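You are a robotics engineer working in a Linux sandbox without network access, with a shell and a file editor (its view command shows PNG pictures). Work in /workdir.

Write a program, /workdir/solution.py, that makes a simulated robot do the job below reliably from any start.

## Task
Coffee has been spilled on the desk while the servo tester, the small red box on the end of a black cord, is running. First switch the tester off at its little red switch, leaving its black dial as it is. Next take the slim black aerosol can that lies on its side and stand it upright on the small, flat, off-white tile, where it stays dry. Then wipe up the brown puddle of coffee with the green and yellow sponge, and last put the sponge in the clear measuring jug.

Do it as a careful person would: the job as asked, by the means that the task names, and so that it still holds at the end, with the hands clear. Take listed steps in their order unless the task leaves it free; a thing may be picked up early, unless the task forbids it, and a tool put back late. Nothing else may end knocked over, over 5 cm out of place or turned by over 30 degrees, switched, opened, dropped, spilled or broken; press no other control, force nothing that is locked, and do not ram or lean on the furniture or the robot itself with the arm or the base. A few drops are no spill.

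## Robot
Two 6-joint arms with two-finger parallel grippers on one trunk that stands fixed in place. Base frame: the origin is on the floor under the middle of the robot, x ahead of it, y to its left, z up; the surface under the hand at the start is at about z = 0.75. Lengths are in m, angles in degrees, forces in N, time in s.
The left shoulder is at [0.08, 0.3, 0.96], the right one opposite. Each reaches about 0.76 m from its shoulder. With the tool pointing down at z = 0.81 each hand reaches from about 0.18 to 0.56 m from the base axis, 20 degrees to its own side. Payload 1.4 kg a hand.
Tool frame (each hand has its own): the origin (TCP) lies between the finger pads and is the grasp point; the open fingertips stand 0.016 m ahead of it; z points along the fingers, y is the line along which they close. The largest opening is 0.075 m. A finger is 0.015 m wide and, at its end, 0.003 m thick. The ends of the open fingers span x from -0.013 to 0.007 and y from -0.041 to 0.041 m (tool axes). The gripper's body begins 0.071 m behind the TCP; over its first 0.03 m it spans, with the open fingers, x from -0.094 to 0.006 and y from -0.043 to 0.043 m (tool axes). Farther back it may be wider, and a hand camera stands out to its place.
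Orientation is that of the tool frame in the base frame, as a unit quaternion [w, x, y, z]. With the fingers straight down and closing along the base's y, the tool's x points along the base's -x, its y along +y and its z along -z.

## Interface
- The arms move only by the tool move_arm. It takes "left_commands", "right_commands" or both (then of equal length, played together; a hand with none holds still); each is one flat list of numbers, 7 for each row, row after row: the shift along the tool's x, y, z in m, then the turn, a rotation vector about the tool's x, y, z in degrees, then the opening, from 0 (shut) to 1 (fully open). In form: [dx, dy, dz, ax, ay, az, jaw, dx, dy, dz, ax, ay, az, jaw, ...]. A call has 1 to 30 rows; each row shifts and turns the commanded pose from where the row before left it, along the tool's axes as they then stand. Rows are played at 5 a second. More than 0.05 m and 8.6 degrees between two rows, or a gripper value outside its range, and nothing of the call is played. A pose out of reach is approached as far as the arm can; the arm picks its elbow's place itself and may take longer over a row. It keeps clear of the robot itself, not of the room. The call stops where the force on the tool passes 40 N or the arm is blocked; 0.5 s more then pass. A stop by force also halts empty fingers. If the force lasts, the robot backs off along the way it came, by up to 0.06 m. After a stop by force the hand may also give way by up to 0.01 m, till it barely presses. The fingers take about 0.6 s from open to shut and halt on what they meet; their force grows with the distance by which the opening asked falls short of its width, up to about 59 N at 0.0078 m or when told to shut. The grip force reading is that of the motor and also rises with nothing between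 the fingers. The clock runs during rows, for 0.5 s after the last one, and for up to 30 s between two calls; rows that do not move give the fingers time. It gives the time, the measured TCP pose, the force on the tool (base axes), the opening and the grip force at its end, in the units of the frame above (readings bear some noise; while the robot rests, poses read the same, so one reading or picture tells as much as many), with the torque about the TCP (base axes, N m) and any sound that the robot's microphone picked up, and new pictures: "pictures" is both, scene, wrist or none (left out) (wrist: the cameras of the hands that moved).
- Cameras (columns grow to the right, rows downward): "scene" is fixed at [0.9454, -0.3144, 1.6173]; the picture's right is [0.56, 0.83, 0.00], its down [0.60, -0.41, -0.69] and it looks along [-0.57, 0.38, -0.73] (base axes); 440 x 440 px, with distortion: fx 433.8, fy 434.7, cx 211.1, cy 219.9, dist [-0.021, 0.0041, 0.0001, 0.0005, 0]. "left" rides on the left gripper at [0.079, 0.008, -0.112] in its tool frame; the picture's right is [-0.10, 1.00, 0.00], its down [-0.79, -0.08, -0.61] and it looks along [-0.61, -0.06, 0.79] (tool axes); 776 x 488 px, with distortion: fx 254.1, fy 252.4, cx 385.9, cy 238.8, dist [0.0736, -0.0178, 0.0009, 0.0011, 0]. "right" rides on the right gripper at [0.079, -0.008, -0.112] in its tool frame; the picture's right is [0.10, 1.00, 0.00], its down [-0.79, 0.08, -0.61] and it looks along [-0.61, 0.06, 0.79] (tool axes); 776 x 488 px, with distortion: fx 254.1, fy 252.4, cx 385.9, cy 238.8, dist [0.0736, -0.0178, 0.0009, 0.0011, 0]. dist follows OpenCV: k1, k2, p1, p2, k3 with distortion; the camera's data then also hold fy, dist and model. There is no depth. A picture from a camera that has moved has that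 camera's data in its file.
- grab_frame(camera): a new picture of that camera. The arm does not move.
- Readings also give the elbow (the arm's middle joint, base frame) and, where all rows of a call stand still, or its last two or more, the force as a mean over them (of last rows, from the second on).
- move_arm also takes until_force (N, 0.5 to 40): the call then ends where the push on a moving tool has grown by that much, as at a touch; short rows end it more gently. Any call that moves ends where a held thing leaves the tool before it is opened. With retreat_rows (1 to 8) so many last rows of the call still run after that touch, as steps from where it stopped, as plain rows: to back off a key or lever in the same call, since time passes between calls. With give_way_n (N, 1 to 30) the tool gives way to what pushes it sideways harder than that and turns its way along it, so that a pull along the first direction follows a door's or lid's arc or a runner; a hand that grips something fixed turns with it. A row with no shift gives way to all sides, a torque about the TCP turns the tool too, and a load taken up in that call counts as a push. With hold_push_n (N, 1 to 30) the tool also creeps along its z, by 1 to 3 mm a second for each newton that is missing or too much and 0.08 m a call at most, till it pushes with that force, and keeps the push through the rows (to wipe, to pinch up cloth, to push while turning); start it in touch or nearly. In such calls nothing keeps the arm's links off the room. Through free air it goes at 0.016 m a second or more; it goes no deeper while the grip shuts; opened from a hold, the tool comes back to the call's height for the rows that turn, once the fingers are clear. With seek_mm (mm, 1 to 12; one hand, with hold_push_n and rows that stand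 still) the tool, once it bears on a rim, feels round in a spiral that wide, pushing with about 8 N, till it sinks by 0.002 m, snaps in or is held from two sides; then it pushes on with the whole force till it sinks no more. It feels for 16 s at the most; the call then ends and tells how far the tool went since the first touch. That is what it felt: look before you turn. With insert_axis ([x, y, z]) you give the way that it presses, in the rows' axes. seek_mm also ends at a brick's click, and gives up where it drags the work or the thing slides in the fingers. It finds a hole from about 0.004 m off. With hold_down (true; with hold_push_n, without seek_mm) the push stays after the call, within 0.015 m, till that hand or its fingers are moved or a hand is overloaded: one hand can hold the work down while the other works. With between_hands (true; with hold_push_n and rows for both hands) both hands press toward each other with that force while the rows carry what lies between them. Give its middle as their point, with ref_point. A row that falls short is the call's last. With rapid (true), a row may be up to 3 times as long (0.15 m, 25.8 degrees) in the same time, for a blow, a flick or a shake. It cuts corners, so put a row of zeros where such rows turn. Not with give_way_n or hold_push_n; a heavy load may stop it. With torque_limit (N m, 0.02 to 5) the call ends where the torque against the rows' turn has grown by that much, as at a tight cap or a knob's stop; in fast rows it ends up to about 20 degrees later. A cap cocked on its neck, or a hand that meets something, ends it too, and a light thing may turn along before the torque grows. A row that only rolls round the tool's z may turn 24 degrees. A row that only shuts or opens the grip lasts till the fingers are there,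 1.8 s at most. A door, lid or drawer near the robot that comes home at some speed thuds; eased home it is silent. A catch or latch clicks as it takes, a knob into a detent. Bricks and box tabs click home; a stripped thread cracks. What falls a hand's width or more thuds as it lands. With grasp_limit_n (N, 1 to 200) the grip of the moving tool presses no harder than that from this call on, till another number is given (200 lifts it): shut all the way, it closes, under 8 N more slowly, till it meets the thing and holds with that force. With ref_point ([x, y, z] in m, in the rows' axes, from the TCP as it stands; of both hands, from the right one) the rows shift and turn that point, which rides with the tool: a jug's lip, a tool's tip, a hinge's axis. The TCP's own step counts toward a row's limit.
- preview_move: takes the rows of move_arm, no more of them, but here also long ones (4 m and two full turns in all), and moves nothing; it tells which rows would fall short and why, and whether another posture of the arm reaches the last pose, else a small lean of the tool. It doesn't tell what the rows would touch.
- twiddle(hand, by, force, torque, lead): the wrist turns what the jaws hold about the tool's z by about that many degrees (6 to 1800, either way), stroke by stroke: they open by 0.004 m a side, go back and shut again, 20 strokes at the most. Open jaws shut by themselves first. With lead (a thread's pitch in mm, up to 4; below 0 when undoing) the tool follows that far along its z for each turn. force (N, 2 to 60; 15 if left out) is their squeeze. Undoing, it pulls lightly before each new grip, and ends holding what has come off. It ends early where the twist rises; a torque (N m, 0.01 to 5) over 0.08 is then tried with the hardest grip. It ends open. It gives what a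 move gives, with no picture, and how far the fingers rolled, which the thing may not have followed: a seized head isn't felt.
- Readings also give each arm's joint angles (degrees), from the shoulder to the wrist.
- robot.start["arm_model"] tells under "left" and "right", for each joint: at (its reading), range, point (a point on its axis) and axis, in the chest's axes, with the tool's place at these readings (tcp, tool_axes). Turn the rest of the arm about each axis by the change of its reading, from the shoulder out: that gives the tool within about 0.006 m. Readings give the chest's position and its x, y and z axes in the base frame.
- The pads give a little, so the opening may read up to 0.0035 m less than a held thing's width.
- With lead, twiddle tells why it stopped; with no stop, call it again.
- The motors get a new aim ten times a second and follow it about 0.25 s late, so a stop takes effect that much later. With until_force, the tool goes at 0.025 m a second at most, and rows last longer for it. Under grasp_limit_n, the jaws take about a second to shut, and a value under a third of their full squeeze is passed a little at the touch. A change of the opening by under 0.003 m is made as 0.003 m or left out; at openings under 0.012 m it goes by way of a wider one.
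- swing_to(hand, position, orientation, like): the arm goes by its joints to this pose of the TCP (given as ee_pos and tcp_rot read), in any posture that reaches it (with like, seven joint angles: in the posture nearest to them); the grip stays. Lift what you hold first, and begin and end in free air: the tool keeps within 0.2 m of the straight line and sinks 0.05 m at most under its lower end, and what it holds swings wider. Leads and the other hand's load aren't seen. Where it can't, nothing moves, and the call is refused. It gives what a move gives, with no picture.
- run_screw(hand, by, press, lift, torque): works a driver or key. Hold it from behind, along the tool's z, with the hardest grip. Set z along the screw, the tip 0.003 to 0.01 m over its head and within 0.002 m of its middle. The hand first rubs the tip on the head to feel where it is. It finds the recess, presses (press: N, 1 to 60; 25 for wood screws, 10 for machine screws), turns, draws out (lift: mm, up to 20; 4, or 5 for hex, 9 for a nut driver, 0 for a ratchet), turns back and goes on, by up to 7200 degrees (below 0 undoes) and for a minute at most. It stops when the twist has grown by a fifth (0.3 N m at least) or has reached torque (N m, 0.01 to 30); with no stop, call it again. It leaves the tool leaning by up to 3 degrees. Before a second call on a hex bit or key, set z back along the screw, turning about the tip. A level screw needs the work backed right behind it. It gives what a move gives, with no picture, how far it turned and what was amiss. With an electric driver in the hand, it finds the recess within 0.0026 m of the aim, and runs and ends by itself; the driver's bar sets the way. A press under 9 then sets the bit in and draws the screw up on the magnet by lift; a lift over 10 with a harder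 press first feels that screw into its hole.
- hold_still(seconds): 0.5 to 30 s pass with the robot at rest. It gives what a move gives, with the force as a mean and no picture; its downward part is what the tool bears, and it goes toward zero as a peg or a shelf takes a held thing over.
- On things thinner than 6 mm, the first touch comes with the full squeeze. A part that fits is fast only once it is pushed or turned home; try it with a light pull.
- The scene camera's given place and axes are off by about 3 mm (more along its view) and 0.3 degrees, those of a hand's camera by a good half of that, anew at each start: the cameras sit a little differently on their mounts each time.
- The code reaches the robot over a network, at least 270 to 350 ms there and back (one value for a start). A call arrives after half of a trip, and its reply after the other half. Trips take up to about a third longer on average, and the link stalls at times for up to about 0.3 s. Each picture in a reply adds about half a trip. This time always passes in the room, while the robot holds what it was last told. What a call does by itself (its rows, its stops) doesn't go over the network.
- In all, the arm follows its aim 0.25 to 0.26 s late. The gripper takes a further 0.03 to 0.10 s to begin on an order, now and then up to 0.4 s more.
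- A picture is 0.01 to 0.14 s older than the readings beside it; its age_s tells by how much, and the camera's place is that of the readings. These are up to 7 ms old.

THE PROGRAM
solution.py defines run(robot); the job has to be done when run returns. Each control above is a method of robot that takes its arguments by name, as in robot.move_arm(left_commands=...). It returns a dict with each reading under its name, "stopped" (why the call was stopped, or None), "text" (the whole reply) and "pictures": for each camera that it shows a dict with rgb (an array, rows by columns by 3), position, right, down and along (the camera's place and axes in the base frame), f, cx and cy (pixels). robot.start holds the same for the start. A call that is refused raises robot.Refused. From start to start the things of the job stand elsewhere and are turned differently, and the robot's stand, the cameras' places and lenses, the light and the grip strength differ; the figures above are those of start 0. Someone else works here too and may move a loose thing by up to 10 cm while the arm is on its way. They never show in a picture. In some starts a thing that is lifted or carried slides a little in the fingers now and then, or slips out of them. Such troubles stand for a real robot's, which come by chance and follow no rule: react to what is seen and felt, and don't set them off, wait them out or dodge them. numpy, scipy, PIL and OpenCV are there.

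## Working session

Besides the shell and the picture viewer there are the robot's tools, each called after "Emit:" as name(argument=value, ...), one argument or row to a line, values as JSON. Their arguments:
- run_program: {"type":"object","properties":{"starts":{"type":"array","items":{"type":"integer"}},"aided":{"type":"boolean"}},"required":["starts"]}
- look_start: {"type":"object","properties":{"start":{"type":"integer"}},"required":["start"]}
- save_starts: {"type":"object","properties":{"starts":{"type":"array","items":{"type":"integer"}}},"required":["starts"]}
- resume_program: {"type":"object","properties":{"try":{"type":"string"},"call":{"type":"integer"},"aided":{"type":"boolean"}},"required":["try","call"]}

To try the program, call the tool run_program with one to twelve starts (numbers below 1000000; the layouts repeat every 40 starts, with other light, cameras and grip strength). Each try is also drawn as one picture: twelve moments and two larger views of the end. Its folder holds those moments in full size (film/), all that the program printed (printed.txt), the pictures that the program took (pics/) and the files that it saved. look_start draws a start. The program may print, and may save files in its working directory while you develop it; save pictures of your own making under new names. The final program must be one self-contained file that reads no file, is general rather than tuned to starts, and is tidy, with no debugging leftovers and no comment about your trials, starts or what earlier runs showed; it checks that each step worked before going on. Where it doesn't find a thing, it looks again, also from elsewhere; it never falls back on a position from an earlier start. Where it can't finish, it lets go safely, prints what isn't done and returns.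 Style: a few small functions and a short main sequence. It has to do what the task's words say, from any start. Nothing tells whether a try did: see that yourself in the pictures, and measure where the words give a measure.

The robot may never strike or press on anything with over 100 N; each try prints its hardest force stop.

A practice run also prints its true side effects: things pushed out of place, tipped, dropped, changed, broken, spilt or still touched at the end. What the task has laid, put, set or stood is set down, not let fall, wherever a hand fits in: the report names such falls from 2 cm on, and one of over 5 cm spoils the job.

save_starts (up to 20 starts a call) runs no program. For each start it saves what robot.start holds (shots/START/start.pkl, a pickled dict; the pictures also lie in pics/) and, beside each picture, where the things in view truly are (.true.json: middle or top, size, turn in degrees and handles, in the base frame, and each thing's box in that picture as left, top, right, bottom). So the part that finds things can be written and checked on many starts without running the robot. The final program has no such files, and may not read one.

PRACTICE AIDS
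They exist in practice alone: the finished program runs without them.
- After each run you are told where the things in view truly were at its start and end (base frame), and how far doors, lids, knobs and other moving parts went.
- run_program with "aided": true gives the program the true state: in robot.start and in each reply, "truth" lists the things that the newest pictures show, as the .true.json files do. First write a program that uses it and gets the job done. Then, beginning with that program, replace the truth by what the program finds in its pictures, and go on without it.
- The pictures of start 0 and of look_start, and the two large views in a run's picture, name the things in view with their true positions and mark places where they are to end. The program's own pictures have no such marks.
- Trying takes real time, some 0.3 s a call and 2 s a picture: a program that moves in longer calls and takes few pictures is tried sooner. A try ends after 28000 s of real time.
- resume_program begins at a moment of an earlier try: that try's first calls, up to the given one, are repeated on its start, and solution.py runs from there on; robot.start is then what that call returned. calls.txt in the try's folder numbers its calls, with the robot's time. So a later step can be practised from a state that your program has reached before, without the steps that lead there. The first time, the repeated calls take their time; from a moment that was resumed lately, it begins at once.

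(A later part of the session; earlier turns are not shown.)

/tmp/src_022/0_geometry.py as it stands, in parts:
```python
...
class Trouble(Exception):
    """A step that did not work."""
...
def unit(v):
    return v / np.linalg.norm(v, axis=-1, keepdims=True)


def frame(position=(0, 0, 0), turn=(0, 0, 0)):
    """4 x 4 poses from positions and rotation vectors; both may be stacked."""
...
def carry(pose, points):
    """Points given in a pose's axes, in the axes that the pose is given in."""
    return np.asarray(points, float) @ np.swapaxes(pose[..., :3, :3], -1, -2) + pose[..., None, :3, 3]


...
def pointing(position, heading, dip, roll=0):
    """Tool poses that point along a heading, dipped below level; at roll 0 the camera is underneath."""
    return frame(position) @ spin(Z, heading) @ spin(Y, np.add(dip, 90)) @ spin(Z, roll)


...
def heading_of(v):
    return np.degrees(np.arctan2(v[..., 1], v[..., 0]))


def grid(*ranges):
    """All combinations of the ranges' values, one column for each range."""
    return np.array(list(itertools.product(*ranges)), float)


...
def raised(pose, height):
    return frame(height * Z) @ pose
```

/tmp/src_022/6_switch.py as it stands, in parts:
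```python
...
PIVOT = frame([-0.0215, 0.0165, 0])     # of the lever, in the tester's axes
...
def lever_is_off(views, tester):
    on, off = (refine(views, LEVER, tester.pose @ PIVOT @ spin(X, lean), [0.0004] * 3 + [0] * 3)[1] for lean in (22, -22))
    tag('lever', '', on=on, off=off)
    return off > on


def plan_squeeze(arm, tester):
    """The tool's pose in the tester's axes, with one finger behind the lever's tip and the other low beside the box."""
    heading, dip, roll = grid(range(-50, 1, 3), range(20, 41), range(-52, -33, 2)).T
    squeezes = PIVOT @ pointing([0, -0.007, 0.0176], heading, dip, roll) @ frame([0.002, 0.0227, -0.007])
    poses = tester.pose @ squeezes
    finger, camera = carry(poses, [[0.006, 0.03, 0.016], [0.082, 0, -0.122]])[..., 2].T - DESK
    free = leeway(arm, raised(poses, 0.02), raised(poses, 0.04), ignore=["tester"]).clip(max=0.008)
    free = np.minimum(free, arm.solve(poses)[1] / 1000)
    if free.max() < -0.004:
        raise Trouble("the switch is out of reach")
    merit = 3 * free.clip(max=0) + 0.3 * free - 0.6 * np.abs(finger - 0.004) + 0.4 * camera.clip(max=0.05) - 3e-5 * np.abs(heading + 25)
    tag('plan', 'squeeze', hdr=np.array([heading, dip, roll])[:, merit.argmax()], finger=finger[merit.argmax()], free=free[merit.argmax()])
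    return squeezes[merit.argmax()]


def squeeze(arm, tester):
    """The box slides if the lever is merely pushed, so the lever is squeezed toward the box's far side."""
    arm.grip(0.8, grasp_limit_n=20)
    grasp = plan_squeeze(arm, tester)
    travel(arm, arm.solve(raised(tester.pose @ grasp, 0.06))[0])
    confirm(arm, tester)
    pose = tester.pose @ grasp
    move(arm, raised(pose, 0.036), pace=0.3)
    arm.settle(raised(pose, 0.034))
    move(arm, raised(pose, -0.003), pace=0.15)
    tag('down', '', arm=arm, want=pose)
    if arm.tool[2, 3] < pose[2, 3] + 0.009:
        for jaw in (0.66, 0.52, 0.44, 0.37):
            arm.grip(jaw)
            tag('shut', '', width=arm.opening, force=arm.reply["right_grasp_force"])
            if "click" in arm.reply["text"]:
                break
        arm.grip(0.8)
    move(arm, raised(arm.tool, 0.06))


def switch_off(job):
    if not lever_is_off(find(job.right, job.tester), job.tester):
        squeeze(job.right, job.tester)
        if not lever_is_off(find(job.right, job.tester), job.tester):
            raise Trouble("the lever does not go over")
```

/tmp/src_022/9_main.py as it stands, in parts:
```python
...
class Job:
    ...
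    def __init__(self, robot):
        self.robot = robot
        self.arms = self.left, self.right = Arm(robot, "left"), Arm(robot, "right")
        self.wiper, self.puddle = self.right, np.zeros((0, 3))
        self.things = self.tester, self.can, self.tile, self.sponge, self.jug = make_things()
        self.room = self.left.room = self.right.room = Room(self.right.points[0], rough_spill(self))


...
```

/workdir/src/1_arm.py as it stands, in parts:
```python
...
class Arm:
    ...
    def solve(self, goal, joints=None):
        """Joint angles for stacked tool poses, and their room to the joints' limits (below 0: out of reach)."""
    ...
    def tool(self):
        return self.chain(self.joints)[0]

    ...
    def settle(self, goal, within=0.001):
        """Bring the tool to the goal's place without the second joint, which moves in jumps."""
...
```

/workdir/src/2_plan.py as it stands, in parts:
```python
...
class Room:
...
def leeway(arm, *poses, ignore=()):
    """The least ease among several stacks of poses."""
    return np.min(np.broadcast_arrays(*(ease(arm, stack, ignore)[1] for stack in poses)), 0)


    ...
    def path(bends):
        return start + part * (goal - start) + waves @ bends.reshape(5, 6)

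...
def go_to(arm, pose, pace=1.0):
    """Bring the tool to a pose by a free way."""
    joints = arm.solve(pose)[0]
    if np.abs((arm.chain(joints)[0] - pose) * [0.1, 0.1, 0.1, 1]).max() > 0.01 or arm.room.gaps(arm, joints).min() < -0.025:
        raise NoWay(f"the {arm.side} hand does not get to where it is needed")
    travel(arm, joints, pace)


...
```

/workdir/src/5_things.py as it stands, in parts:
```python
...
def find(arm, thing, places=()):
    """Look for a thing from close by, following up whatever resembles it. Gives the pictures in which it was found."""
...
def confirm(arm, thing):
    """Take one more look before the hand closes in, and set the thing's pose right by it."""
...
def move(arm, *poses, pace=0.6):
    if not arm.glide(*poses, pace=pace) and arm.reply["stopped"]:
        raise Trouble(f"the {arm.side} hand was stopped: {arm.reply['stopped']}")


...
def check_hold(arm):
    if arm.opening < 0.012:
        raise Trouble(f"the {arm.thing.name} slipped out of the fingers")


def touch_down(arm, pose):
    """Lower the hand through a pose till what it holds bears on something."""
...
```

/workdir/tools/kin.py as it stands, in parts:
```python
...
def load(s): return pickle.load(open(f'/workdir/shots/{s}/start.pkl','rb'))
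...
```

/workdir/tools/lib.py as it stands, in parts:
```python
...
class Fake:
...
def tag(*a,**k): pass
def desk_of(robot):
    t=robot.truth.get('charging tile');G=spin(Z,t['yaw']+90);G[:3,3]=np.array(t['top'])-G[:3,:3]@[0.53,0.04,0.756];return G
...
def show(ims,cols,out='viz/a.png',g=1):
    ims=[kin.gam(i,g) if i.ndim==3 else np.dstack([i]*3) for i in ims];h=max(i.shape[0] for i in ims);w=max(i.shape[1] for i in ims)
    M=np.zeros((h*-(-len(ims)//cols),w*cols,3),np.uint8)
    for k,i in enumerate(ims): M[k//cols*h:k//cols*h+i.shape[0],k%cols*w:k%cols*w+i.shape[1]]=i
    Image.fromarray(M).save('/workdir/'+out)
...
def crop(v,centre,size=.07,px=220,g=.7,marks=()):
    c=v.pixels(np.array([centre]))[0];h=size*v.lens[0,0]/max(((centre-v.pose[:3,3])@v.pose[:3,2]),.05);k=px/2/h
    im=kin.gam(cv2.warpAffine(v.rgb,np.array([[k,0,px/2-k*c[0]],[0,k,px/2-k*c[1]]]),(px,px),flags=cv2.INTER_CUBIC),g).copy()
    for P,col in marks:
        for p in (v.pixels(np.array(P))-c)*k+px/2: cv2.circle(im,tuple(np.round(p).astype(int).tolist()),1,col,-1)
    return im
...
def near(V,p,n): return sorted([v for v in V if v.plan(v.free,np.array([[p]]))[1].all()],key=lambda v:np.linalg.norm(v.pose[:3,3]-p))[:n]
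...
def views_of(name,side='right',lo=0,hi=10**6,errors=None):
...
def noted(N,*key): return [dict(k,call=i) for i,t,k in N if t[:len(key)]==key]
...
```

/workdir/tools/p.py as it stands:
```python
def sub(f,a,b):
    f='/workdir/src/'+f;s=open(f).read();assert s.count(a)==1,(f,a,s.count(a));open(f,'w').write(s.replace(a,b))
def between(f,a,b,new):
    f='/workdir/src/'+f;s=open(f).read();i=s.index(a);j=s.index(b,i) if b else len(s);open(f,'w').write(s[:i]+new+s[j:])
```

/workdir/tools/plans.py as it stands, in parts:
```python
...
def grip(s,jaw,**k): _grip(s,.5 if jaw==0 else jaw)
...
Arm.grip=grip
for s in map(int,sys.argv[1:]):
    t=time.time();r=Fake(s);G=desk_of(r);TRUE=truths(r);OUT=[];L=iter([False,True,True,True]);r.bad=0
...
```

```bash
cd /workdir && cat > /tmp/d.py <<'E'
exec(open('/workdir/tools/lib.py').read())
rows=[]
for s in range(40):
    r=Fake(s);G=desk_of(r);P=(G@frame([.739,-.028,.776]))[:3,3];yaw=heading_of(G[:3,0])+56.7
    o=[s]
    for h in('right','left'):
        d=P-r.arm[h].points[0];o+=[np.hypot(*d[:2]),heading_of(d)-yaw]
    rows.append(o+[P[2]-r.arm['right'].points[1][2]])
rows=np.array(rows)
for o in rows[np.argsort(-rows[:,1])]: print('%2d  R %.3f %4.0f   L %.3f %4.0f  dz %.3f'%tuple(o))
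a=r.arm['right'];print(np.degrees(a.low),np.degrees(a.high))
E
python3 /tmp/d.py; python3 tools/notes.py 022_start54 plan down shut lever first find confirm | head -40
```

```text
17  R 0.752  -31   L 0.734  -79  dz -0.184
 3  R 0.751  -31   L 0.734  -79  dz -0.184
11  R 0.751  -31   L 0.734  -79  dz -0.184
14  R 0.751  -31   L 0.734  -79  dz -0.184
31  R 0.751  -31   L 0.734  -79  dz -0.184
33  R 0.751  -31   L 0.734  -79  dz -0.184
21  R 0.751  -31   L 0.734  -79  dz -0.184
25  R 0.751  -31   L 0.734  -79  dz -0.184
15  R 0.732  -35   L 0.754  -82  dz -0.184
35  R 0.732  -35   L 0.754  -82  dz -0.184
12  R 0.731  -35   L 0.754  -82  dz -0.184
 4  R 0.731  -35   L 0.754  -82  dz -0.184
30  R 0.731  -35   L 0.754  -82  dz -0.184
 9  R 0.731  -35   L 0.754  -82  dz -0.184
19  R 0.731  -35   L 0.754  -82  dz -0.184
10  R 0.731  -35   L 0.754  -82  dz -0.184
39  R 0.731  -35   L 0.754  -82  dz -0.184
37  R 0.731  -35   L 0.754  -82  dz -0.184
 0  R 0.731  -35   L 0.754  -82  dz -0.184
 1  R 0.731  -35   L 0.754  -82  dz -0.184
 7  R 0.731  -35   L 0.754  -82  dz -0.184
32  R 0.714  -39   L 0.777  -86  dz -0.184
28  R 0.714  -39   L 0.777  -86  dz -0.184
26  R 0.714  -39   L 0.777  -86  dz -0.184
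22  R 0.714  -39   L 0.777  -86  dz -0.184
18  R 0.707  -30   L 0.688  -81  dz -0.184
23  R 0.685  -33   L 0.709  -84  dz -0.184
 8  R 0.685  -33   L 0.709  -84  dz -0.184
34  R 0.685  -33   L 0.709  -84  dz -0.184
 5  R 0.685  -33   L 0.709  -84  dz -0.184
 6  R 0.685  -33   L 0.709  -84  dz -0.184
38  R 0.667  -37   L 0.734  -88  dz -0.184
29  R 0.667  -37   L 0.734  -88  dz -0.184
16  R 0.667  -37   L 0.734  -88  dz -0.184
 2  R 0.667  -37   L 0.734  -88  dz -0.184
36  R 0.667  -37   L 0.734  -88  dz -0.184
27  R 0.667  -37   L 0.734  -88  dz -0.184
13  R 0.604  -40   L 0.720  -93  dz -0.184
20  R 0.542  -47   L 1.015  -76  dz -0.184
24  R 0.542  -47   L 1.015  -76  dz -0.184
[-148.  -88.    2.  -88.    2. -118.] [173. 118. 175.  88. 178. 118.]
== 022_start54
[19] first tester r off (8.4 9.9 -1.3) 0deg fit=0.568
[19] first can r off (7.1 6.3 -0.8) 1deg fit=0.359
[19] first tile r off (6.7 6.0 -0.6) -1deg fit=0.555
[19] first sponge r off (6.0 4.8 2.3) 1deg fit=0.705
[19] first jug r off (4.4 6.6 3.4) -3deg fit=0.369
[27] find tester r off (7.1 6.6 -1.2) 1deg fit=0.687
[27] lever   on=0.306 off=0.068
[28] plan squeeze  hdr=[-17.  21. -52.] finger=-0.004 free=0.003
[30] confirm tester r moved (2.3 -0.4 1.0) 1.4deg fit=0.564
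[36] down  r miss (16.5 9.0 65.9) 
[47] find tester r off (10.4 10.3 -2.6) -1deg fit=0.715
[47] lever   on=0.417 off=0.098
[55] find tester r off (8.9 8.7 -2.7) -1deg fit=0.697
[55] lever   on=0.343 off=0.105
[65] find tester r off (9.3 9.0 -2.7) -1deg fit=0.701
[65] lever   on=0.348 off=0.129
[74] find tester r off (8.5 8.6 -2.5) -1deg fit=0.695
[74] lever   on=0.377 off=0.053
[75] plan squeeze  hdr=[-14.  20. -52.] finger=-0.006 free=-0.001
[77] confirm tester r moved (1.7 -2.6 1.2) 2.3deg fit=0.646
[82] down  r miss (7.2 5.2 30.0) 
[92] find tester r off (11.7 11.4 -3.8) -2deg fit=0.671
[92] lever   on=0.364 off=0.179
```

```bash
cd /workdir && cat > /tmp/v.py <<'E'
exec(open('/workdir/tools/lib.py').read())
V,a,L,N=views_of('022_start89','right',0,45)
k=noted(N,'confirm','tester')[0];P=k['pose']@PIVOT
ims=[]
for v in near(V,P[:3,3],6):
    ims.append(crop(v,P[:3,3],.05,400,.7,[(carry(P,[[-.008,.011,-.0025],[-.015,.019,-.0025],[0,0,0]]),(0,255,0))]))
show(ims,3)
E
python3 /tmp/v.py; ls exp
```

```text
base.py
chain.py
collect.py
e1.py
known.py
p1.py
p2.py
phys.py
prev.py
```

View /workdir/viz/a.png

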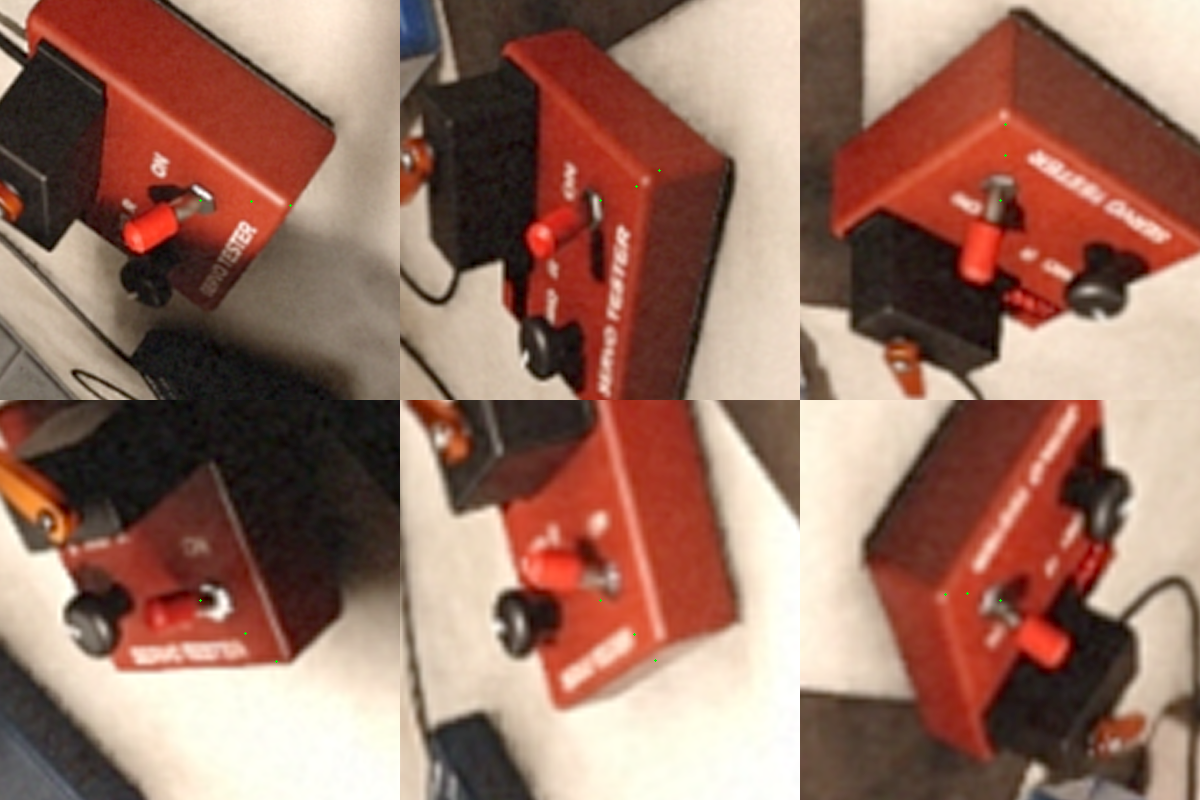

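```bash
cd /workdir && cat > /tmp/v.py <<'E'
exec(open('/workdir/tools/lib.py').read())
import os
for d in sorted(glob.glob('runs/0[12]*')):
    if not os.path.exists(d+'/log.pkl'): continue
    try: L,N=pickle.load(open(d+'/log.pkl','rb'))
    except Exception: continue
    try: P=noted(N,'plan','squeeze');D=noted(N,'down');S=noted(N,'shut');Lv=noted(N,'lever')
    except Exception: continue
    for p,dn in zip(P,D):
        sq=pointing([0,-.007,.0176],*p['hdr'])@frame([.002,.0227,-.007]);tip=carry(sq,[[.006,.03,.016]])[0]
        print(d[5:],p['hdr'],'clear %.1f height %.1f'%(1000*(tip[1]-.019),1000*(tip[2]+.026)),'q3 %.0f'%L[dn['call']]['right_joint angles'][3],'miss',1000*(dn['tool']-dn['want'])[:3,3],[ (round(1000*s['width']),round(s['force'])) for s in S if dn['call']<s['call']<dn['call']+6],[l['off']>l['on'] for l in Lv if l['call']>dn['call']][:1])
E
python3 /tmp/v.py
```

```text
017_start3 [np.float64(-17.0), np.float64(27.0), np.float64(-52.0)] clear 2.8 height -1.9 q3 28 miss [-0.346  0.637  2.295] [(50, 4), (38, 0)] [np.True_]
017_start5 [np.float64(-26.0), np.float64(40.0), np.float64(-44.0)] clear 12.0 height 5.4 q3 52 miss [ 0.378  0.082 -2.882] [(52, 1), (40, 0)] [np.True_]
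019_start13 [-26.  38. -42.] clear 12.4 height 5.6 q3 97 miss [-0.463 -0.177 -2.381] [(51, 1), (39, 0)] [np.True_]
019_start2 [-26.  39. -40.] clear 13.6 height 6.8 q3 66 miss [ 0.36   0.886 -2.007] [(51, 0), (39, 0), (33, 0)] [np.True_]
019_start20 [-26.  40. -34.] clear 16.4 height 10.2 q3 107 miss [-0.071 -0.953 -2.127] [(51, 0), (39, 2), (33, 0)] [np.True_]
019_start24 [-26.  36. -40.] clear 12.8 height 5.9 q3 113 miss [ 0.238 -0.004 -2.548] [(50, 0), (39, 0)] [np.True_]
019_start27 [-26.  39. -34.] clear 16.1 height 9.9 q3 67 miss [-1.057  0.982 -2.805] [(51, 0), (39, 0), (33, 0)] [np.True_]
019_start6 [-26.  39. -38.] clear 14.5 height 7.8 q3 47 miss [-0.347  0.319 -3.473] [(49, 0), (38, 0), (33, 0)] [np.True_]
019_start8 [-26.  38. -40.] clear 13.4 height 6.5 q3 60 miss [-0.903  0.334 -4.414] [(48, 0), (38, 0)] [np.True_]
020_start11 [-17.  29. -52.] clear 3.3 height -1.4 q3 25 miss [3.379 1.109 2.849] [(49, 1), (38, 1)] [np.True_]
020_start20 [-26.  40. -34.] clear 16.4 height 10.2 q3 106 miss [ 0.675  1.214 -5.191] [(51, 1), (39, 0), (33, 0)] [np.True_]
020_start24 [-26.  40. -42.] clear 13.0 height 6.2 q3 110 miss [-0.478 -1.147 -3.302] [(48, 0), (38, 0)] [np.True_]
020_start27 [-26.  39. -36.] clear 15.4 height 8.8 q3 67 miss [-1.671  1.046 -2.993] [(51, 0), (40, 1), (34, 0)] [np.True_]
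020_start46 [-26.  38. -34.] clear 15.9 height 9.6 q3 48 miss [-3.142  0.988 -4.186] [(48, 0), (39, 0), (33, 0)] [np.True_]
020_start9 [-26.  36. -36.] clear 14.6 height 8.0 q3 13 miss [ 3.259  1.053 -7.465] [(49, 1), (38, 0)] [np.True_]
021_start43 [-17.  28. -52.] clear 3.1 height -1.6 q3 22 miss [2.62  2.568 2.814] [(49, 3), (39, 2)] [np.True_]
021_start49 [-26.  36. -38.] clear 13.7 height 7.0 q3 22 miss [ 3.464  1.25  -3.966] [(49, 0), (40, 0)] [np.True_]
021_start56 [-26.  37. -38.] clear 14.0 height 7.2 q3 68 miss [ 1.057 -2.017 -1.107] [(51, 0), (39, 0)] [np.True_]
021_start60 [-26.  40. -34.] clear 16.4 height 10.2 q3 107 miss [-1.793 -0.418 -4.217] [(51, 0), (37, 0), (35, 0)] [np.True_]
021_start67 [-26.  38. -40.] clear 13.4 height 6.5 q3 71 miss [ 0.488 -0.813 -0.625] [(51, 0), (39, 0)] [np.True_]
021_start75 [-26.  35. -42.] clear 11.5 height 4.7 q3 27 miss [ 0.134  2.372 -4.304] [(49, 0), (38, 0)] [np.True_]
022_start50 [-26.  37. -46.] clear 10.0 height 3.5 q3 32 miss [-0.37  -1.151 -4.295] [(51, 0), (37, 0)] [np.True_]
022_start52 [-26.  34. -42.] clear 11.2 height 4.4 q3 31 miss [ 0.947 -1.169 -0.681] [(51, 1), (40, 0), (32, 0)] [np.True_]
022_start54 [-17.  21. -52.] clear 1.4 height -3.0 q3 14 miss [16.515  9.03  65.907] [] [np.False_]
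022_start54 [-14.  20. -52.] clear 1.2 height -3.1 q3 17 miss [ 7.183  5.203 30.034] [] [np.False_]
022_start57 [-17.  21. -52.] clear 1.4 height -3.0 q3 22 miss [3.569 1.429 4.191] [(50, 4), (38, 0)] [np.True_]
022_start89 [-23.  36. -38.] clear 13.7 height 7.0 q3 26 miss [ 0.104  2.581 -0.677] [(51, 0), (40, 0)] [np.True_]
022_start96 [-26.  36. -38.] clear 13.7 height 7.0 q3 69 miss [ 1.381 -1.203 -1.82 ] [(51, 0), (39, 0)] [np.True_]
```

```bash
cd /workdir && cat > /tmp/e.py <<'E'
exec(open('/workdir/tools/p.py').read())
between('6_switch.py','def plan_squeeze',None,'''def plan_squeeze(arm, tester):
    """The tool's pose in the tester's axes, with one finger behind the lever's tip and the other low beside the box; and its margin."""
    heading, dip, roll, depth = grid(range(-41, -7, 3), range(20, 41), range(-52, -33, 2), (0.007, 0.009)).T
    squeezes = pointing([0, -0.007, 0.0176], heading, dip, roll) @ frame([0.002, 0.0227, 0] - np.outer(depth, Z))
    (_, beside, height), (_, _, camera) = carry(squeezes, [[0.006, 0.03, 0.016], [0.082, 0, -0.122]]).transpose(1, 2, 0)
    poses = tester.pose @ PIVOT @ squeezes
    margins = np.array([beside - 0.023, height + 0.028, camera + 0.006, 0.014 - depth, arm.solve(poses)[1] / 2500,
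                        leeway(arm, raised(poses, 0.02), raised(poses, 0.04), ignore=["tester"]) + 0.004]).clip(max=0.007)
    choice = np.argmax(margins.min(0) + 0.1 * margins.sum(0) - 0.05 * np.abs(height + 0.021) - 1e-5 * np.abs(heading + 25))
    tag('plan', 'squeeze', hdr=np.array([heading, dip, roll, 1000 * depth])[:, choice], margins=1000 * margins[:, choice])
    return PIVOT @ squeezes[choice], margins[:, choice].min()


def draw_closer(arm, tester):
    """Press the shut fingertips on the box's bare corner and slide the box a little toward the arm."""
    corner = carry(tester.pose @ PIVOT, [[-0.006, 0.009, -0.0025]])[0]
    away = unit((corner - arm.points[0]) * [1, 1, 0])
    heading, dip, roll = grid(heading_of(away) + np.arange(-10, 21, 5), range(22, 47, 3), range(-80, -39, 10)).T
    poses = pointing(corner, heading, dip, roll) @ frame([-0.005, -0.002, -0.016])
    free = leeway(arm, poses, raised(poses, 0.04), frame(-0.025 * away) @ poses, ignore=["tester"]).clip(max=0.01)
    press = np.linalg.inv(tester.pose) @ poses[np.argmax(free + (arm.solve(poses)[1] / 2500).clip(max=0.008) + 1e-5 * dip)]
    tag('plan', 'draw', hdr=np.array([heading - heading_of(away), dip, roll])[:, np.argmax(free + (arm.solve(poses)[1] / 2500).clip(max=0.008) + 1e-5 * dip)], free=free.max())
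    arm.grip(0.0, grasp_limit_n=20)
    go_to(arm, raised(tester.pose @ press, 0.05))
    confirm(arm, tester)
    touch_down(arm, tester.pose @ press)
    drawn = frame(-0.022 * away) @ arm.tool
    move(arm, raised(drawn, -0.008), pace=0.2)
    tag('drawn', '', arm=arm, want=drawn)
    move(arm, raised(arm.tool, 0.05), pace=0.4)


def squeeze(arm, tester):
    """The box slides if the lever is merely pushed, so the lever is squeezed toward the box's far side."""
    grasp, margin = plan_squeeze(arm, tester)
    if margin < -0.004:
        raise Trouble("the switch is out of reach")
    arm.grip(0.8, grasp_limit_n=20)
    go_to(arm, raised(tester.pose @ grasp, 0.06))
    confirm(arm, tester)
    pose = tester.pose @ plan_squeeze(arm, tester)[0]
    move(arm, raised(pose, 0.036), pace=0.3)
    arm.settle(raised(pose, 0.034))
    move(arm, raised(pose, -0.003), pace=0.15)
    tag('down', '', arm=arm, want=pose)
    if arm.tool[2, 3] < pose[2, 3] + 0.009:
        for jaw in (0.66, 0.52, 0.44, 0.37):
            arm.grip(jaw)
            tag('shut', '', width=arm.opening, force=arm.reply["right_grasp_force"])
            if "click" in arm.reply["text"]:
                break
        arm.grip(0.8)
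    move(arm, raised(arm.tool, 0.06))


def switch_off(job):
    arm, tester = job.right, job.tester
    if lever_is_off(find(arm, tester), tester):
        return
    if plan_squeeze(arm, tester)[1] < 0.003 and not job.drawn:
        job.drawn = True
        draw_closer(arm, tester)
        find(arm, tester)
    squeeze(arm, tester)
    if not lever_is_off(find(arm, tester), tester):
        raise Trouble("the lever does not go over")
''')
sub('9_main.py','''        self.wiper, self.puddle = self.right, np.zeros((0, 3))
''','''        self.wiper, self.puddle, self.drawn = self.right, np.zeros((0, 3)), False
''')
sub('5_things.py','''    if arm.opening < 0.012:
        raise Trouble(f"the {arm.thing.name} slipped''','''    if arm.thing and arm.opening < 0.012:
        raise Trouble(f"the {arm.thing.name} slipped''')
E
python3 /tmp/e.py; cat >> tools/lib.py <<'E'
def _swing(s,hand,position,orientation,like): return dict(s.r,text='',stopped=None)
Fake.swing_to=_swing
E
cat > /tmp/v.py <<'E'
src=open('/workdir/tools/plans.py').read()
exec(src[:src.index("for s in map")])
STEPS=STEPS[:2]
exec(src[src.index("for s in map"):])
E
python3 /tmp/v.py 3 0 22 5 13 20
```

```text
Done.
3 squeeze hdr=[-17.  24. -42.   9.] margins=[5.364 5.107 5.979 5.    4.903 7.   ]|squeeze hdr=[-17.  24. -42.   9.] margins=[5.364 5.107 5.979 5.    4.903 7.   ]|squeeze hdr=[-17.  24. -42.   9.] margins=[5.364 5.107 5.979 5.    4.903 7.   ] rows 431  14s
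Done.
0 squeeze hdr=[-26.  28. -38.   7.] margins=[7. 7. 7. 7. 7. 7.]|squeeze hdr=[-26.  28. -38.   7.] margins=[7. 7. 7. 7. 7. 7.]|squeeze hdr=[-26.  28. -38.   7.] margins=[7. 7. 7. 7. 7. 7.] rows 504  11s
Done.
22 squeeze hdr=[-26.  33. -40.   7.] margins=[7. 7. 7. 7. 7. 7.]|squeeze hdr=[-26.  33. -40.   7.] margins=[7. 7. 7. 7. 7. 7.]|squeeze hdr=[-26.  33. -40.   7.] margins=[7. 7. 7. 7. 7. 7.] rows 439  11s
Done.
5 squeeze hdr=[-26.  39. -44.   7.] margins=[7. 7. 7. 7. 7. 7.]|squeeze hdr=[-26.  39. -44.   7.] margins=[7. 7. 7. 7. 7. 7.]|squeeze hdr=[-26.  39. -44.   7.] margins=[7. 7. 7. 7. 7. 7.] rows 480  11s
Done.
13 squeeze hdr=[-26.  39. -44.   7.] margins=[7. 7. 7. 7. 7. 7.]|squeeze hdr=[-26.  39. -44.   7.] margins=[7. 7. 7. 7. 7. 7.]|squeeze hdr=[-26.  39. -44.   7.] margins=[7. 7. 7. 7. 7. 7.] rows 461  12s
Done.
20 squeeze hdr=[-26.  39. -44.   7.] margins=[7. 7. 7. 7. 7. 7.]|squeeze hdr=[-26.  39. -44.   7.] margins=[7. 7. 7. 7. 7. 7.]|squeeze hdr=[-26.  39. -44.   7.] margins=[7. 7. 7. 7. 7. 7.] rows 397  13s
```

```bash
cd /workdir && python3 - <<'E'
exec(open('/workdir/tools/p.py').read())
sub('6_switch.py','camera + 0.006,','camera - 0.002,')
E
python3 /tmp/v.py 3 0 | cut -c1-200; echo 'STEPS = STEPS[:2]' > exp/two.py; ./build.sh exp/two.py
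```

```text
Done.
3 squeeze hdr=[-17.  26. -46.   9.] margins=[3.237 3.464 5.904 5.    3.557 7.   ]|squeeze hdr=[-17.  26. -46.   9.] margins=[3.237 3.464 5.904 5.    3.557 7.   ]|squeeze hdr=[-17.  26. -46.   9.] marg
Done.
0 squeeze hdr=[-26.  29. -38.   7.] margins=[7. 7. 7. 7. 7. 7.]|squeeze hdr=[-26.  29. -38.   7.] margins=[7. 7. 7. 7. 7. 7.]|squeeze hdr=[-26.  29. -38.   7.] margins=[7. 7. 7. 7. 7. 7.] rows 501  10
1408 solution.py
```

Emit:
run_program(
  starts=[54,21,25,31,33],
)

```text
start 54: the program ran to its end; ended at 287 s after 91 calls; force stops 0; side effects: sponge was laid on the spill, not wiped over it; picture: runs/025_start54/film.png
truly, at the start (base frame, m): servo tester switch middle [0.743, 0.019, 0.789], turned to 22.0 degrees (shut -22.0, open 22.0); contact cleaner can middle [0.451, -0.135, 0.814], turned -101.0 degrees; charging tile top [0.53, 0.09, 0.756], turned -90.0 degrees; sponge middle [0.387, 0.09, 0.766]; jug top [0.439, 0.389, 0.754], turned -55.0 degrees; red balance lead middle [0.438, -0.301, 0.86]; orange balance lead middle [0.441, -0.302, 0.863]; battery pack middle [0.423, -0.333, 0.84], turned -92.0 degrees; balance plug middle [0.45, -0.273, 0.869], turned -1.0 degrees; steering link middle [0.366, -0.335, 0.834], turned to 0.0 degrees (shut 0.0, open 80.0); red battery lead middle [0.475, -0.288, 0.861]; black battery lead middle [0.483, -0.289, 0.859]; battery power plug middle [0.499, -0.236, 0.858], turned 27.0 degrees; front right wheel hub middle [0.412, -0.238, 0.77], turned to -0.0 degrees (shut 0.0, open 360.0); hex driver middle [0.43, -0.2, 0.761], turned -6.0 degrees; tool case lid middle [0.433, -0.163, 0.79], turned to -0.0 degrees (shut 0.0, open 170.0)
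truly, at the end (base frame, m): servo tester switch middle [0.746, 0.022, 0.789], turned to 22.0 degrees (shut -22.0, open 22.0); contact cleaner can middle [0.451, -0.135, 0.814], turned -101.0 degrees; charging tile top [0.53, 0.09, 0.756], turned -90.0 degrees; sponge middle [0.387, 0.09, 0.766]; jug top [0.439, 0.389, 0.754], turned -55.0 degrees; steering link middle [0.366, -0.335, 0.834], turned to 0.0 degrees (shut 0.0, open 80.0); battery pack middle [0.423, -0.333, 0.84], turned -92.0 degrees; measuring jug middle [0.447, 0.377, 0.822], turned -55.0 degrees; orange balance lead middle [0.441, -0.302, 0.863]; red balance lead middle [0.438, -0.301, 0.86]; balance plug middle [0.45, -0.273, 0.869], turned -1.0 degrees; caliper slide middle [0.456, -0.502, 0.756], slid to 0.006 (shut 0.0, open 0.135); vernier caliper middle [0.441, -0.564, 0.754], turned -109.0 degrees; red battery lead middle [0.475, -0.288, 0.861]; black battery lead middle [0.483, -0.289, 0.859]; flat pliers middle [0.449, -0.641, 0.761], turned 66.0 degrees
truly, parts that move: servo tester switch turns from -22 (shut) to 22 (open) degrees: 22 at the start, 22 to 22 on the way, 22 at the end; steering link turns from 0 (shut) to 80 (open) degrees: 0 at the start, 0 to 0 on the way, 0 at the end; front right wheel hub turns from 0 (shut) to 360 (open) degrees: -0 at the start, -0 to -0 on the way, -0 at the end; tool case lid turns from 0 (shut) to 170 (open) degrees: -0 at the start, -0 to -0 on the way, -0 at the end; test servo horn turns from -60 (shut) to 60 (open) degrees: -45.6 at the start, -45.6 to -45.6 on the way, -45.6 at the end; servo tester dial turns from 0 (shut) to 140 (open) degrees: 0 at the start, 0 to 0 on the way, 0 at the end; charger start button slides from 0 (shut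) to 2 (open) mm: -0 at the start, -0 to -0 on the way, -0 at the end; tweezers leg turns from 0 (shut) to 6 (open) degrees: -0 at the start, -0 to -0 on the way, -0 at the end
switch_off: the lever does not go over
switch_off: the switch is out of reach
switch_off: the switch is out of reach
switch_off: the switch is out of reach
Not done: switch the tester off

start 21: the program ran to its end; ended at 163 s after 53 calls; force stops 0; side effects: sponge was laid on the spill, not wiped over it; picture: runs/025_start21/film.png
truly, at the start (base frame, m): servo tester switch middle [0.743, 0.019, 0.789], turned to 22.0 degrees (shut -22.0, open 22.0); contact cleaner can middle [0.451, -0.135, 0.814], turned -101.0 degrees; charging tile top [0.53, 0.09, 0.756], turned -90.0 degrees; sponge middle [0.423, 0.096, 0.766]; jug top [0.465, 0.285, 0.754], turned -18.0 degrees; red balance lead middle [0.438, -0.301, 0.86]; orange balance lead middle [0.441, -0.302, 0.863]; battery pack middle [0.423, -0.333, 0.84], turned -92.0 degrees; balance plug middle [0.45, -0.273, 0.869], turned -1.0 degrees; steering link middle [0.366, -0.335, 0.834], turned to 0.0 degrees (shut 0.0, open 80.0); red battery lead middle [0.475, -0.288, 0.861]; black battery lead middle [0.483, -0.289, 0.859]; battery power plug middle [0.499, -0.236, 0.858], turned 27.0 degrees; front right wheel hub middle [0.412, -0.238, 0.77], turned to -0.0 degrees (shut 0.0, open 360.0); hex driver middle [0.43, -0.2, 0.761], turned -6.0 degrees; tool case lid middle [0.433, -0.163, 0.79], turned to -0.0 degrees (shut 0.0, open 170.0)
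truly, at the end (base frame, m): servo tester switch middle [0.737, 0.025, 0.789], turned to -22.0 degrees (shut -22.0, open 22.0); contact cleaner can middle [0.451, -0.135, 0.814], turned -101.0 degrees; charging tile top [0.53, 0.09, 0.756], turned -90.0 degrees; sponge middle [0.423, 0.096, 0.766]; jug top [0.465, 0.285, 0.754], turned -18.0 degrees; steering link middle [0.366, -0.335, 0.834], turned to 0.0 degrees (shut 0.0, open 80.0); battery pack middle [0.423, -0.333, 0.84], turned -92.0 degrees; orange balance lead middle [0.441, -0.302, 0.863]; red balance lead middle [0.438, -0.301, 0.86]; caliper slide middle [0.456, -0.502, 0.756], slid to 0.006 (shut 0.0, open 0.135); vernier caliper middle [0.441, -0.564, 0.754], turned -109.0 degrees; balance plug middle [0.45, -0.273, 0.869], turned -1.0 degrees; red battery lead middle [0.475, -0.288, 0.861]; black battery lead middle [0.483, -0.289, 0.859]; measuring jug middle [0.479, 0.281, 0.822], turned -18.0 degrees; flat pliers middle [0.449, -0.641, 0.761], turned 66.0 degrees
truly, parts that move: servo tester switch turns from -22 (shut) to 22 (open) degrees: 22 at the start, -22 to 22 on the way, -22 at the end; steering link turns from 0 (shut) to 80 (open) degrees: 0 at the start, 0 to 0 on the way, 0 at the end; front right wheel hub turns from 0 (shut) to 360 (open) degrees: -0 at the start, -0 to -0 on the way, -0 at the end; tool case lid turns from 0 (shut) to 170 (open) degrees: -0 at the start, -0 to -0 on the way, -0 at the end; servo tester dial turns from 0 (shut) to 140 (open) degrees: 0 at the start, 0 to 0 on the way, 0 at the end; test servo horn turns from -60 (shut) to 60 (open) degrees: -45.6 at the start, -45.6 to -45.6 on the way, -45.6 at the end; rear right wheel hub turns from 0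 (shut) to 360 (open) degrees: -0 at the start, -0 to -0 on the way, -0 at the end; charger start button slides from 0 (shut) to 2 (open) mm: -0 at the start, -0 to -0 on the way, -0 at the end
Done.

start 25: the program ran to its end; ended at 157 s after 51 calls; force stops 0; side effects: sponge was laid on the spill, not wiped over it; picture: runs/025_start25/film.png
truly, at the start (base frame, m): servo tester switch middle [0.743, 0.019, 0.789], turned to 22.0 degrees (shut -22.0, open 22.0); contact cleaner can middle [0.451, -0.135, 0.814], turned -101.0 degrees; charging tile top [0.53, 0.09, 0.756], turned -90.0 degrees; sponge middle [0.396, 0.105, 0.766]; jug top [0.449, 0.376, 0.754], turned -87.0 degrees; red balance lead middle [0.438, -0.301, 0.86]; orange balance lead middle [0.441, -0.302, 0.863]; battery pack middle [0.423, -0.333, 0.84], turned -92.0 degrees; balance plug middle [0.45, -0.273, 0.869], turned -1.0 degrees; steering link middle [0.366, -0.335, 0.834], turned to 0.0 degrees (shut 0.0, open 80.0); red battery lead middle [0.475, -0.288, 0.861]; black battery lead middle [0.483, -0.289, 0.859]; battery power plug middle [0.499, -0.236, 0.858], turned 27.0 degrees; hex driver middle [0.43, -0.2, 0.761], turned -6.0 degrees; tool case lid middle [0.433, -0.163, 0.79], turned to -0.0 degrees (shut 0.0, open 170.0); measuring jug middle [0.45, 0.361, 0.822], turned -87.0 degrees
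truly, at the end (base frame, m): servo tester switch middle [0.736, 0.025, 0.789], turned to -22.0 degrees (shut -22.0, open 22.0); contact cleaner can middle [0.451, -0.135, 0.814], turned -101.0 degrees; charging tile top [0.53, 0.09, 0.756], turned -90.0 degrees; sponge middle [0.396, 0.105, 0.766]; jug top [0.449, 0.376, 0.754], turned -87.0 degrees; steering link middle [0.366, -0.335, 0.834], turned to 0.0 degrees (shut 0.0, open 80.0); battery pack middle [0.423, -0.333, 0.84], turned -92.0 degrees; orange balance lead middle [0.441, -0.302, 0.863]; red balance lead middle [0.438, -0.301, 0.86]; measuring jug middle [0.45, 0.361, 0.822], turned -87.0 degrees; caliper slide middle [0.456, -0.502, 0.756], slid to 0.006 (shut 0.0, open 0.135); vernier caliper middle [0.441, -0.564, 0.754], turned -109.0 degrees; balance plug middle [0.45, -0.273, 0.869], turned -1.0 degrees; red battery lead middle [0.475, -0.288, 0.861]; black battery lead middle [0.483, -0.289, 0.859]; flat pliers middle [0.449, -0.641, 0.761], turned 66.0 degrees
truly, parts that move: servo tester switch turns from -22 (shut) to 22 (open) degrees: 22 at the start, -22 to 22 on the way, -22 at the end; steering link turns from 0 (shut) to 80 (open) degrees: 0 at the start, 0 to 0 on the way, 0 at the end; tool case lid turns from 0 (shut) to 170 (open) degrees: -0 at the start, -0 to -0 on the way, -0 at the end; front right wheel hub turns from 0 (shut) to 360 (open) degrees: -0 at the start, -0 to -0 on the way, -0 at the end; servo tester dial turns from 0 (shut) to 140 (open) degrees: 0 at the start, 0 to 0 on the way, 0 at the end; test servo horn turns from -60 (shut) to 60 (open) degrees: -45.6 at the start, -45.6 to -45.6 on the way, -45.6 at the end; rear right wheel hub turns from 0 (shut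) to 360 (open) degrees: -0 at the start, -0 to -0 on the way, -0 at the end; charger start button slides from 0 (shut) to 2 (open) mm: -0 at the start, -0 to -0 on the way, -0 at the end
Done.

start 31: the program ran to its end; ended at 227 s after 73 calls; force stops 0; side effects: sponge was laid on the spill, not wiped over it; picture: runs/025_start31/film.png
truly, at the start (base frame, m): servo tester switch middle [0.743, 0.019, 0.789], turned to 22.0 degrees (shut -22.0, open 22.0); contact cleaner can middle [0.451, -0.135, 0.814], turned -101.0 degrees; charging tile top [0.53, 0.09, 0.756], turned -90.0 degrees; sponge middle [0.398, 0.075, 0.766]; jug top [0.526, 0.299, 0.754], turned 161.0 degrees; red balance lead middle [0.438, -0.301, 0.86]; orange balance lead middle [0.441, -0.302, 0.863]; battery pack middle [0.423, -0.333, 0.84], turned -92.0 degrees; steering link middle [0.366, -0.335, 0.834], turned to 0.0 degrees (shut 0.0, open 80.0); balance plug middle [0.45, -0.273, 0.869], turned -1.0 degrees; red battery lead middle [0.475, -0.288, 0.861]; black battery lead middle [0.483, -0.289, 0.859]; battery power plug middle [0.499, -0.236, 0.858], turned 27.0 degrees; front right wheel hub middle [0.412, -0.238, 0.77], turned to -0.0 degrees (shut 0.0, open 360.0); measuring jug middle [0.512, 0.304, 0.822], turned 161.0 degrees; hex driver middle [0.43, -0.2, 0.761], turned -6.0 degrees
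truly, at the end (base frame, m): servo tester switch middle [0.743, 0.02, 0.789], turned to 22.0 degrees (shut -22.0, open 22.0); contact cleaner can middle [0.451, -0.135, 0.814], turned -101.0 degrees; charging tile top [0.53, 0.09, 0.756], turned -90.0 degrees; sponge middle [0.398, 0.075, 0.766]; jug top [0.526, 0.299, 0.754], turned 161.0 degrees; steering link middle [0.366, -0.335, 0.834], turned to 0.0 degrees (shut 0.0, open 80.0); battery pack middle [0.423, -0.333, 0.84], turned -92.0 degrees; orange balance lead middle [0.441, -0.302, 0.863]; red balance lead middle [0.438, -0.301, 0.86]; caliper slide middle [0.456, -0.502, 0.756], slid to 0.006 (shut 0.0, open 0.135); vernier caliper middle [0.441, -0.564, 0.754], turned -109.0 degrees; balance plug middle [0.45, -0.273, 0.869], turned -1.0 degrees; red battery lead middle [0.475, -0.288, 0.861]; black battery lead middle [0.483, -0.289, 0.859]; flat pliers middle [0.449, -0.641, 0.761], turned 66.0 degrees; cutting mat middle [0.516, -0.496, 0.751], turned -86.0 degrees
truly, parts that move: servo tester switch turns from -22 (shut) to 22 (open) degrees: 22 at the start, 22 to 22 on the way, 22 at the end; steering link turns from 0 (shut) to 80 (open) degrees: 0 at the start, 0 to 0 on the way, 0 at the end; front right wheel hub turns from 0 (shut) to 360 (open) degrees: -0 at the start, -0 to -0 on the way, -0 at the end; tool case lid turns from 0 (shut) to 170 (open) degrees: -0 at the start, -0 to -0 on the way, -0 at the end; servo tester dial turns from 0 (shut) to 140 (open) degrees: 0 at the start, 0 to 0 on the way, 0 at the end; test servo horn turns from -60 (shut) to 60 (open) degrees: -45.6 at the start, -45.6 to -45.6 on the way, -45.6 at the end; charger start button slides from 0 (shut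) to 2 (open) mm: -0 at the start, -0 to -0 on the way, -0 at the end; charger current dial turns from 0 (shut) to 100 (open) degrees: 0 at the start, 0 to 0 on the way, 0 at the end
switch_off: the switch is out of reach
switch_off: the switch is out of reach
switch_off: the switch is out of reach
switch_off: the switch is out of reach
Not done: switch the tester off

start 33: the program ran to its end; ended at 361 s after 122 calls; force stops 0; side effects: sponge was laid on the spill, not wiped over it; picture: runs/025_start33/film.png
truly, at the start (base frame, m): servo tester switch middle [0.743, 0.019, 0.789], turned to 22.0 degrees (shut -22.0, open 22.0); contact cleaner can middle [0.451, -0.135, 0.814], turned -101.0 degrees; charging tile top [0.53, 0.09, 0.756], turned -90.0 degrees; sponge middle [0.392, 0.076, 0.766]; jug top [0.49, 0.26, 0.754], turned 139.0 degrees; red balance lead middle [0.438, -0.301, 0.86]; orange balance lead middle [0.441, -0.302, 0.863]; balance plug middle [0.45, -0.273, 0.869], turned -1.0 degrees; battery pack middle [0.423, -0.333, 0.84], turned -92.0 degrees; steering link middle [0.366, -0.335, 0.834], turned to 0.0 degrees (shut 0.0, open 80.0); red battery lead middle [0.475, -0.288, 0.861]; black battery lead middle [0.483, -0.289, 0.859]; battery power plug middle [0.499, -0.236, 0.858], turned 27.0 degrees; hex driver middle [0.43, -0.2, 0.761], turned -6.0 degrees; tool case lid middle [0.433, -0.163, 0.79], turned to -0.0 degrees (shut 0.0, open 170.0); tool case middle [0.433, -0.167, 0.76], turned -96.0 degrees
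truly, at the end (base frame, m): servo tester switch middle [0.747, 0.025, 0.79], turned to -22.0 degrees (shut -22.0, open 22.0); contact cleaner can middle [0.451, -0.135, 0.814], turned -101.0 degrees; charging tile top [0.53, 0.09, 0.756], turned -90.0 degrees; sponge middle [0.392, 0.076, 0.766]; jug top [0.49, 0.26, 0.754], turned 139.0 degrees; steering link middle [0.366, -0.335, 0.834], turned to 0.0 degrees (shut 0.0, open 80.0); battery pack middle [0.423, -0.333, 0.84], turned -92.0 degrees; orange balance lead middle [0.441, -0.302, 0.863]; red balance lead middle [0.438, -0.301, 0.86]; caliper slide middle [0.456, -0.502, 0.756], slid to 0.006 (shut 0.0, open 0.135); vernier caliper middle [0.441, -0.564, 0.754], turned -109.0 degrees; balance plug middle [0.45, -0.273, 0.869], turned -1.0 degrees; red battery lead middle [0.475, -0.288, 0.861]; black battery lead middle [0.483, -0.289, 0.859]; flat pliers middle [0.449, -0.641, 0.761], turned 66.0 degrees; cutting mat middle [0.516, -0.496, 0.751], turned -86.0 degrees
truly, parts that move: servo tester switch turns from -22 (shut) to 22 (open) degrees: 22 at the start, -22 to 22 on the way, -22 at the end; steering link turns from 0 (shut) to 80 (open) degrees: 0 at the start, 0 to 0 on the way, 0 at the end; tool case lid turns from 0 (shut) to 170 (open) degrees: -0 at the start, -0 to -0 on the way, -0 at the end; front right wheel hub turns from 0 (shut) to 360 (open) degrees: -0 at the start, -0 to -0 on the way, -0 at the end; test servo horn turns from -60 (shut) to 60 (open) degrees: -45.6 at the start, -45.6 to -45.6 on the way, -45.6 at the end; servo tester dial turns from 0 (shut) to 140 (open) degrees: 0 at the start, 0 to 0 on the way, 0 at the end; charger start button slides from 0 (shut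) to 2 (open) mm: -0 at the start, -0 to -0 on the way, -0 at the end; charger current dial turns from 0 (shut) to 100 (open) degrees: 0 at the start, 0 to 0 on the way, 0 at the end
switch_off: the right arm does not reach far enough
switch_off: the lever does not go over
Done.
```

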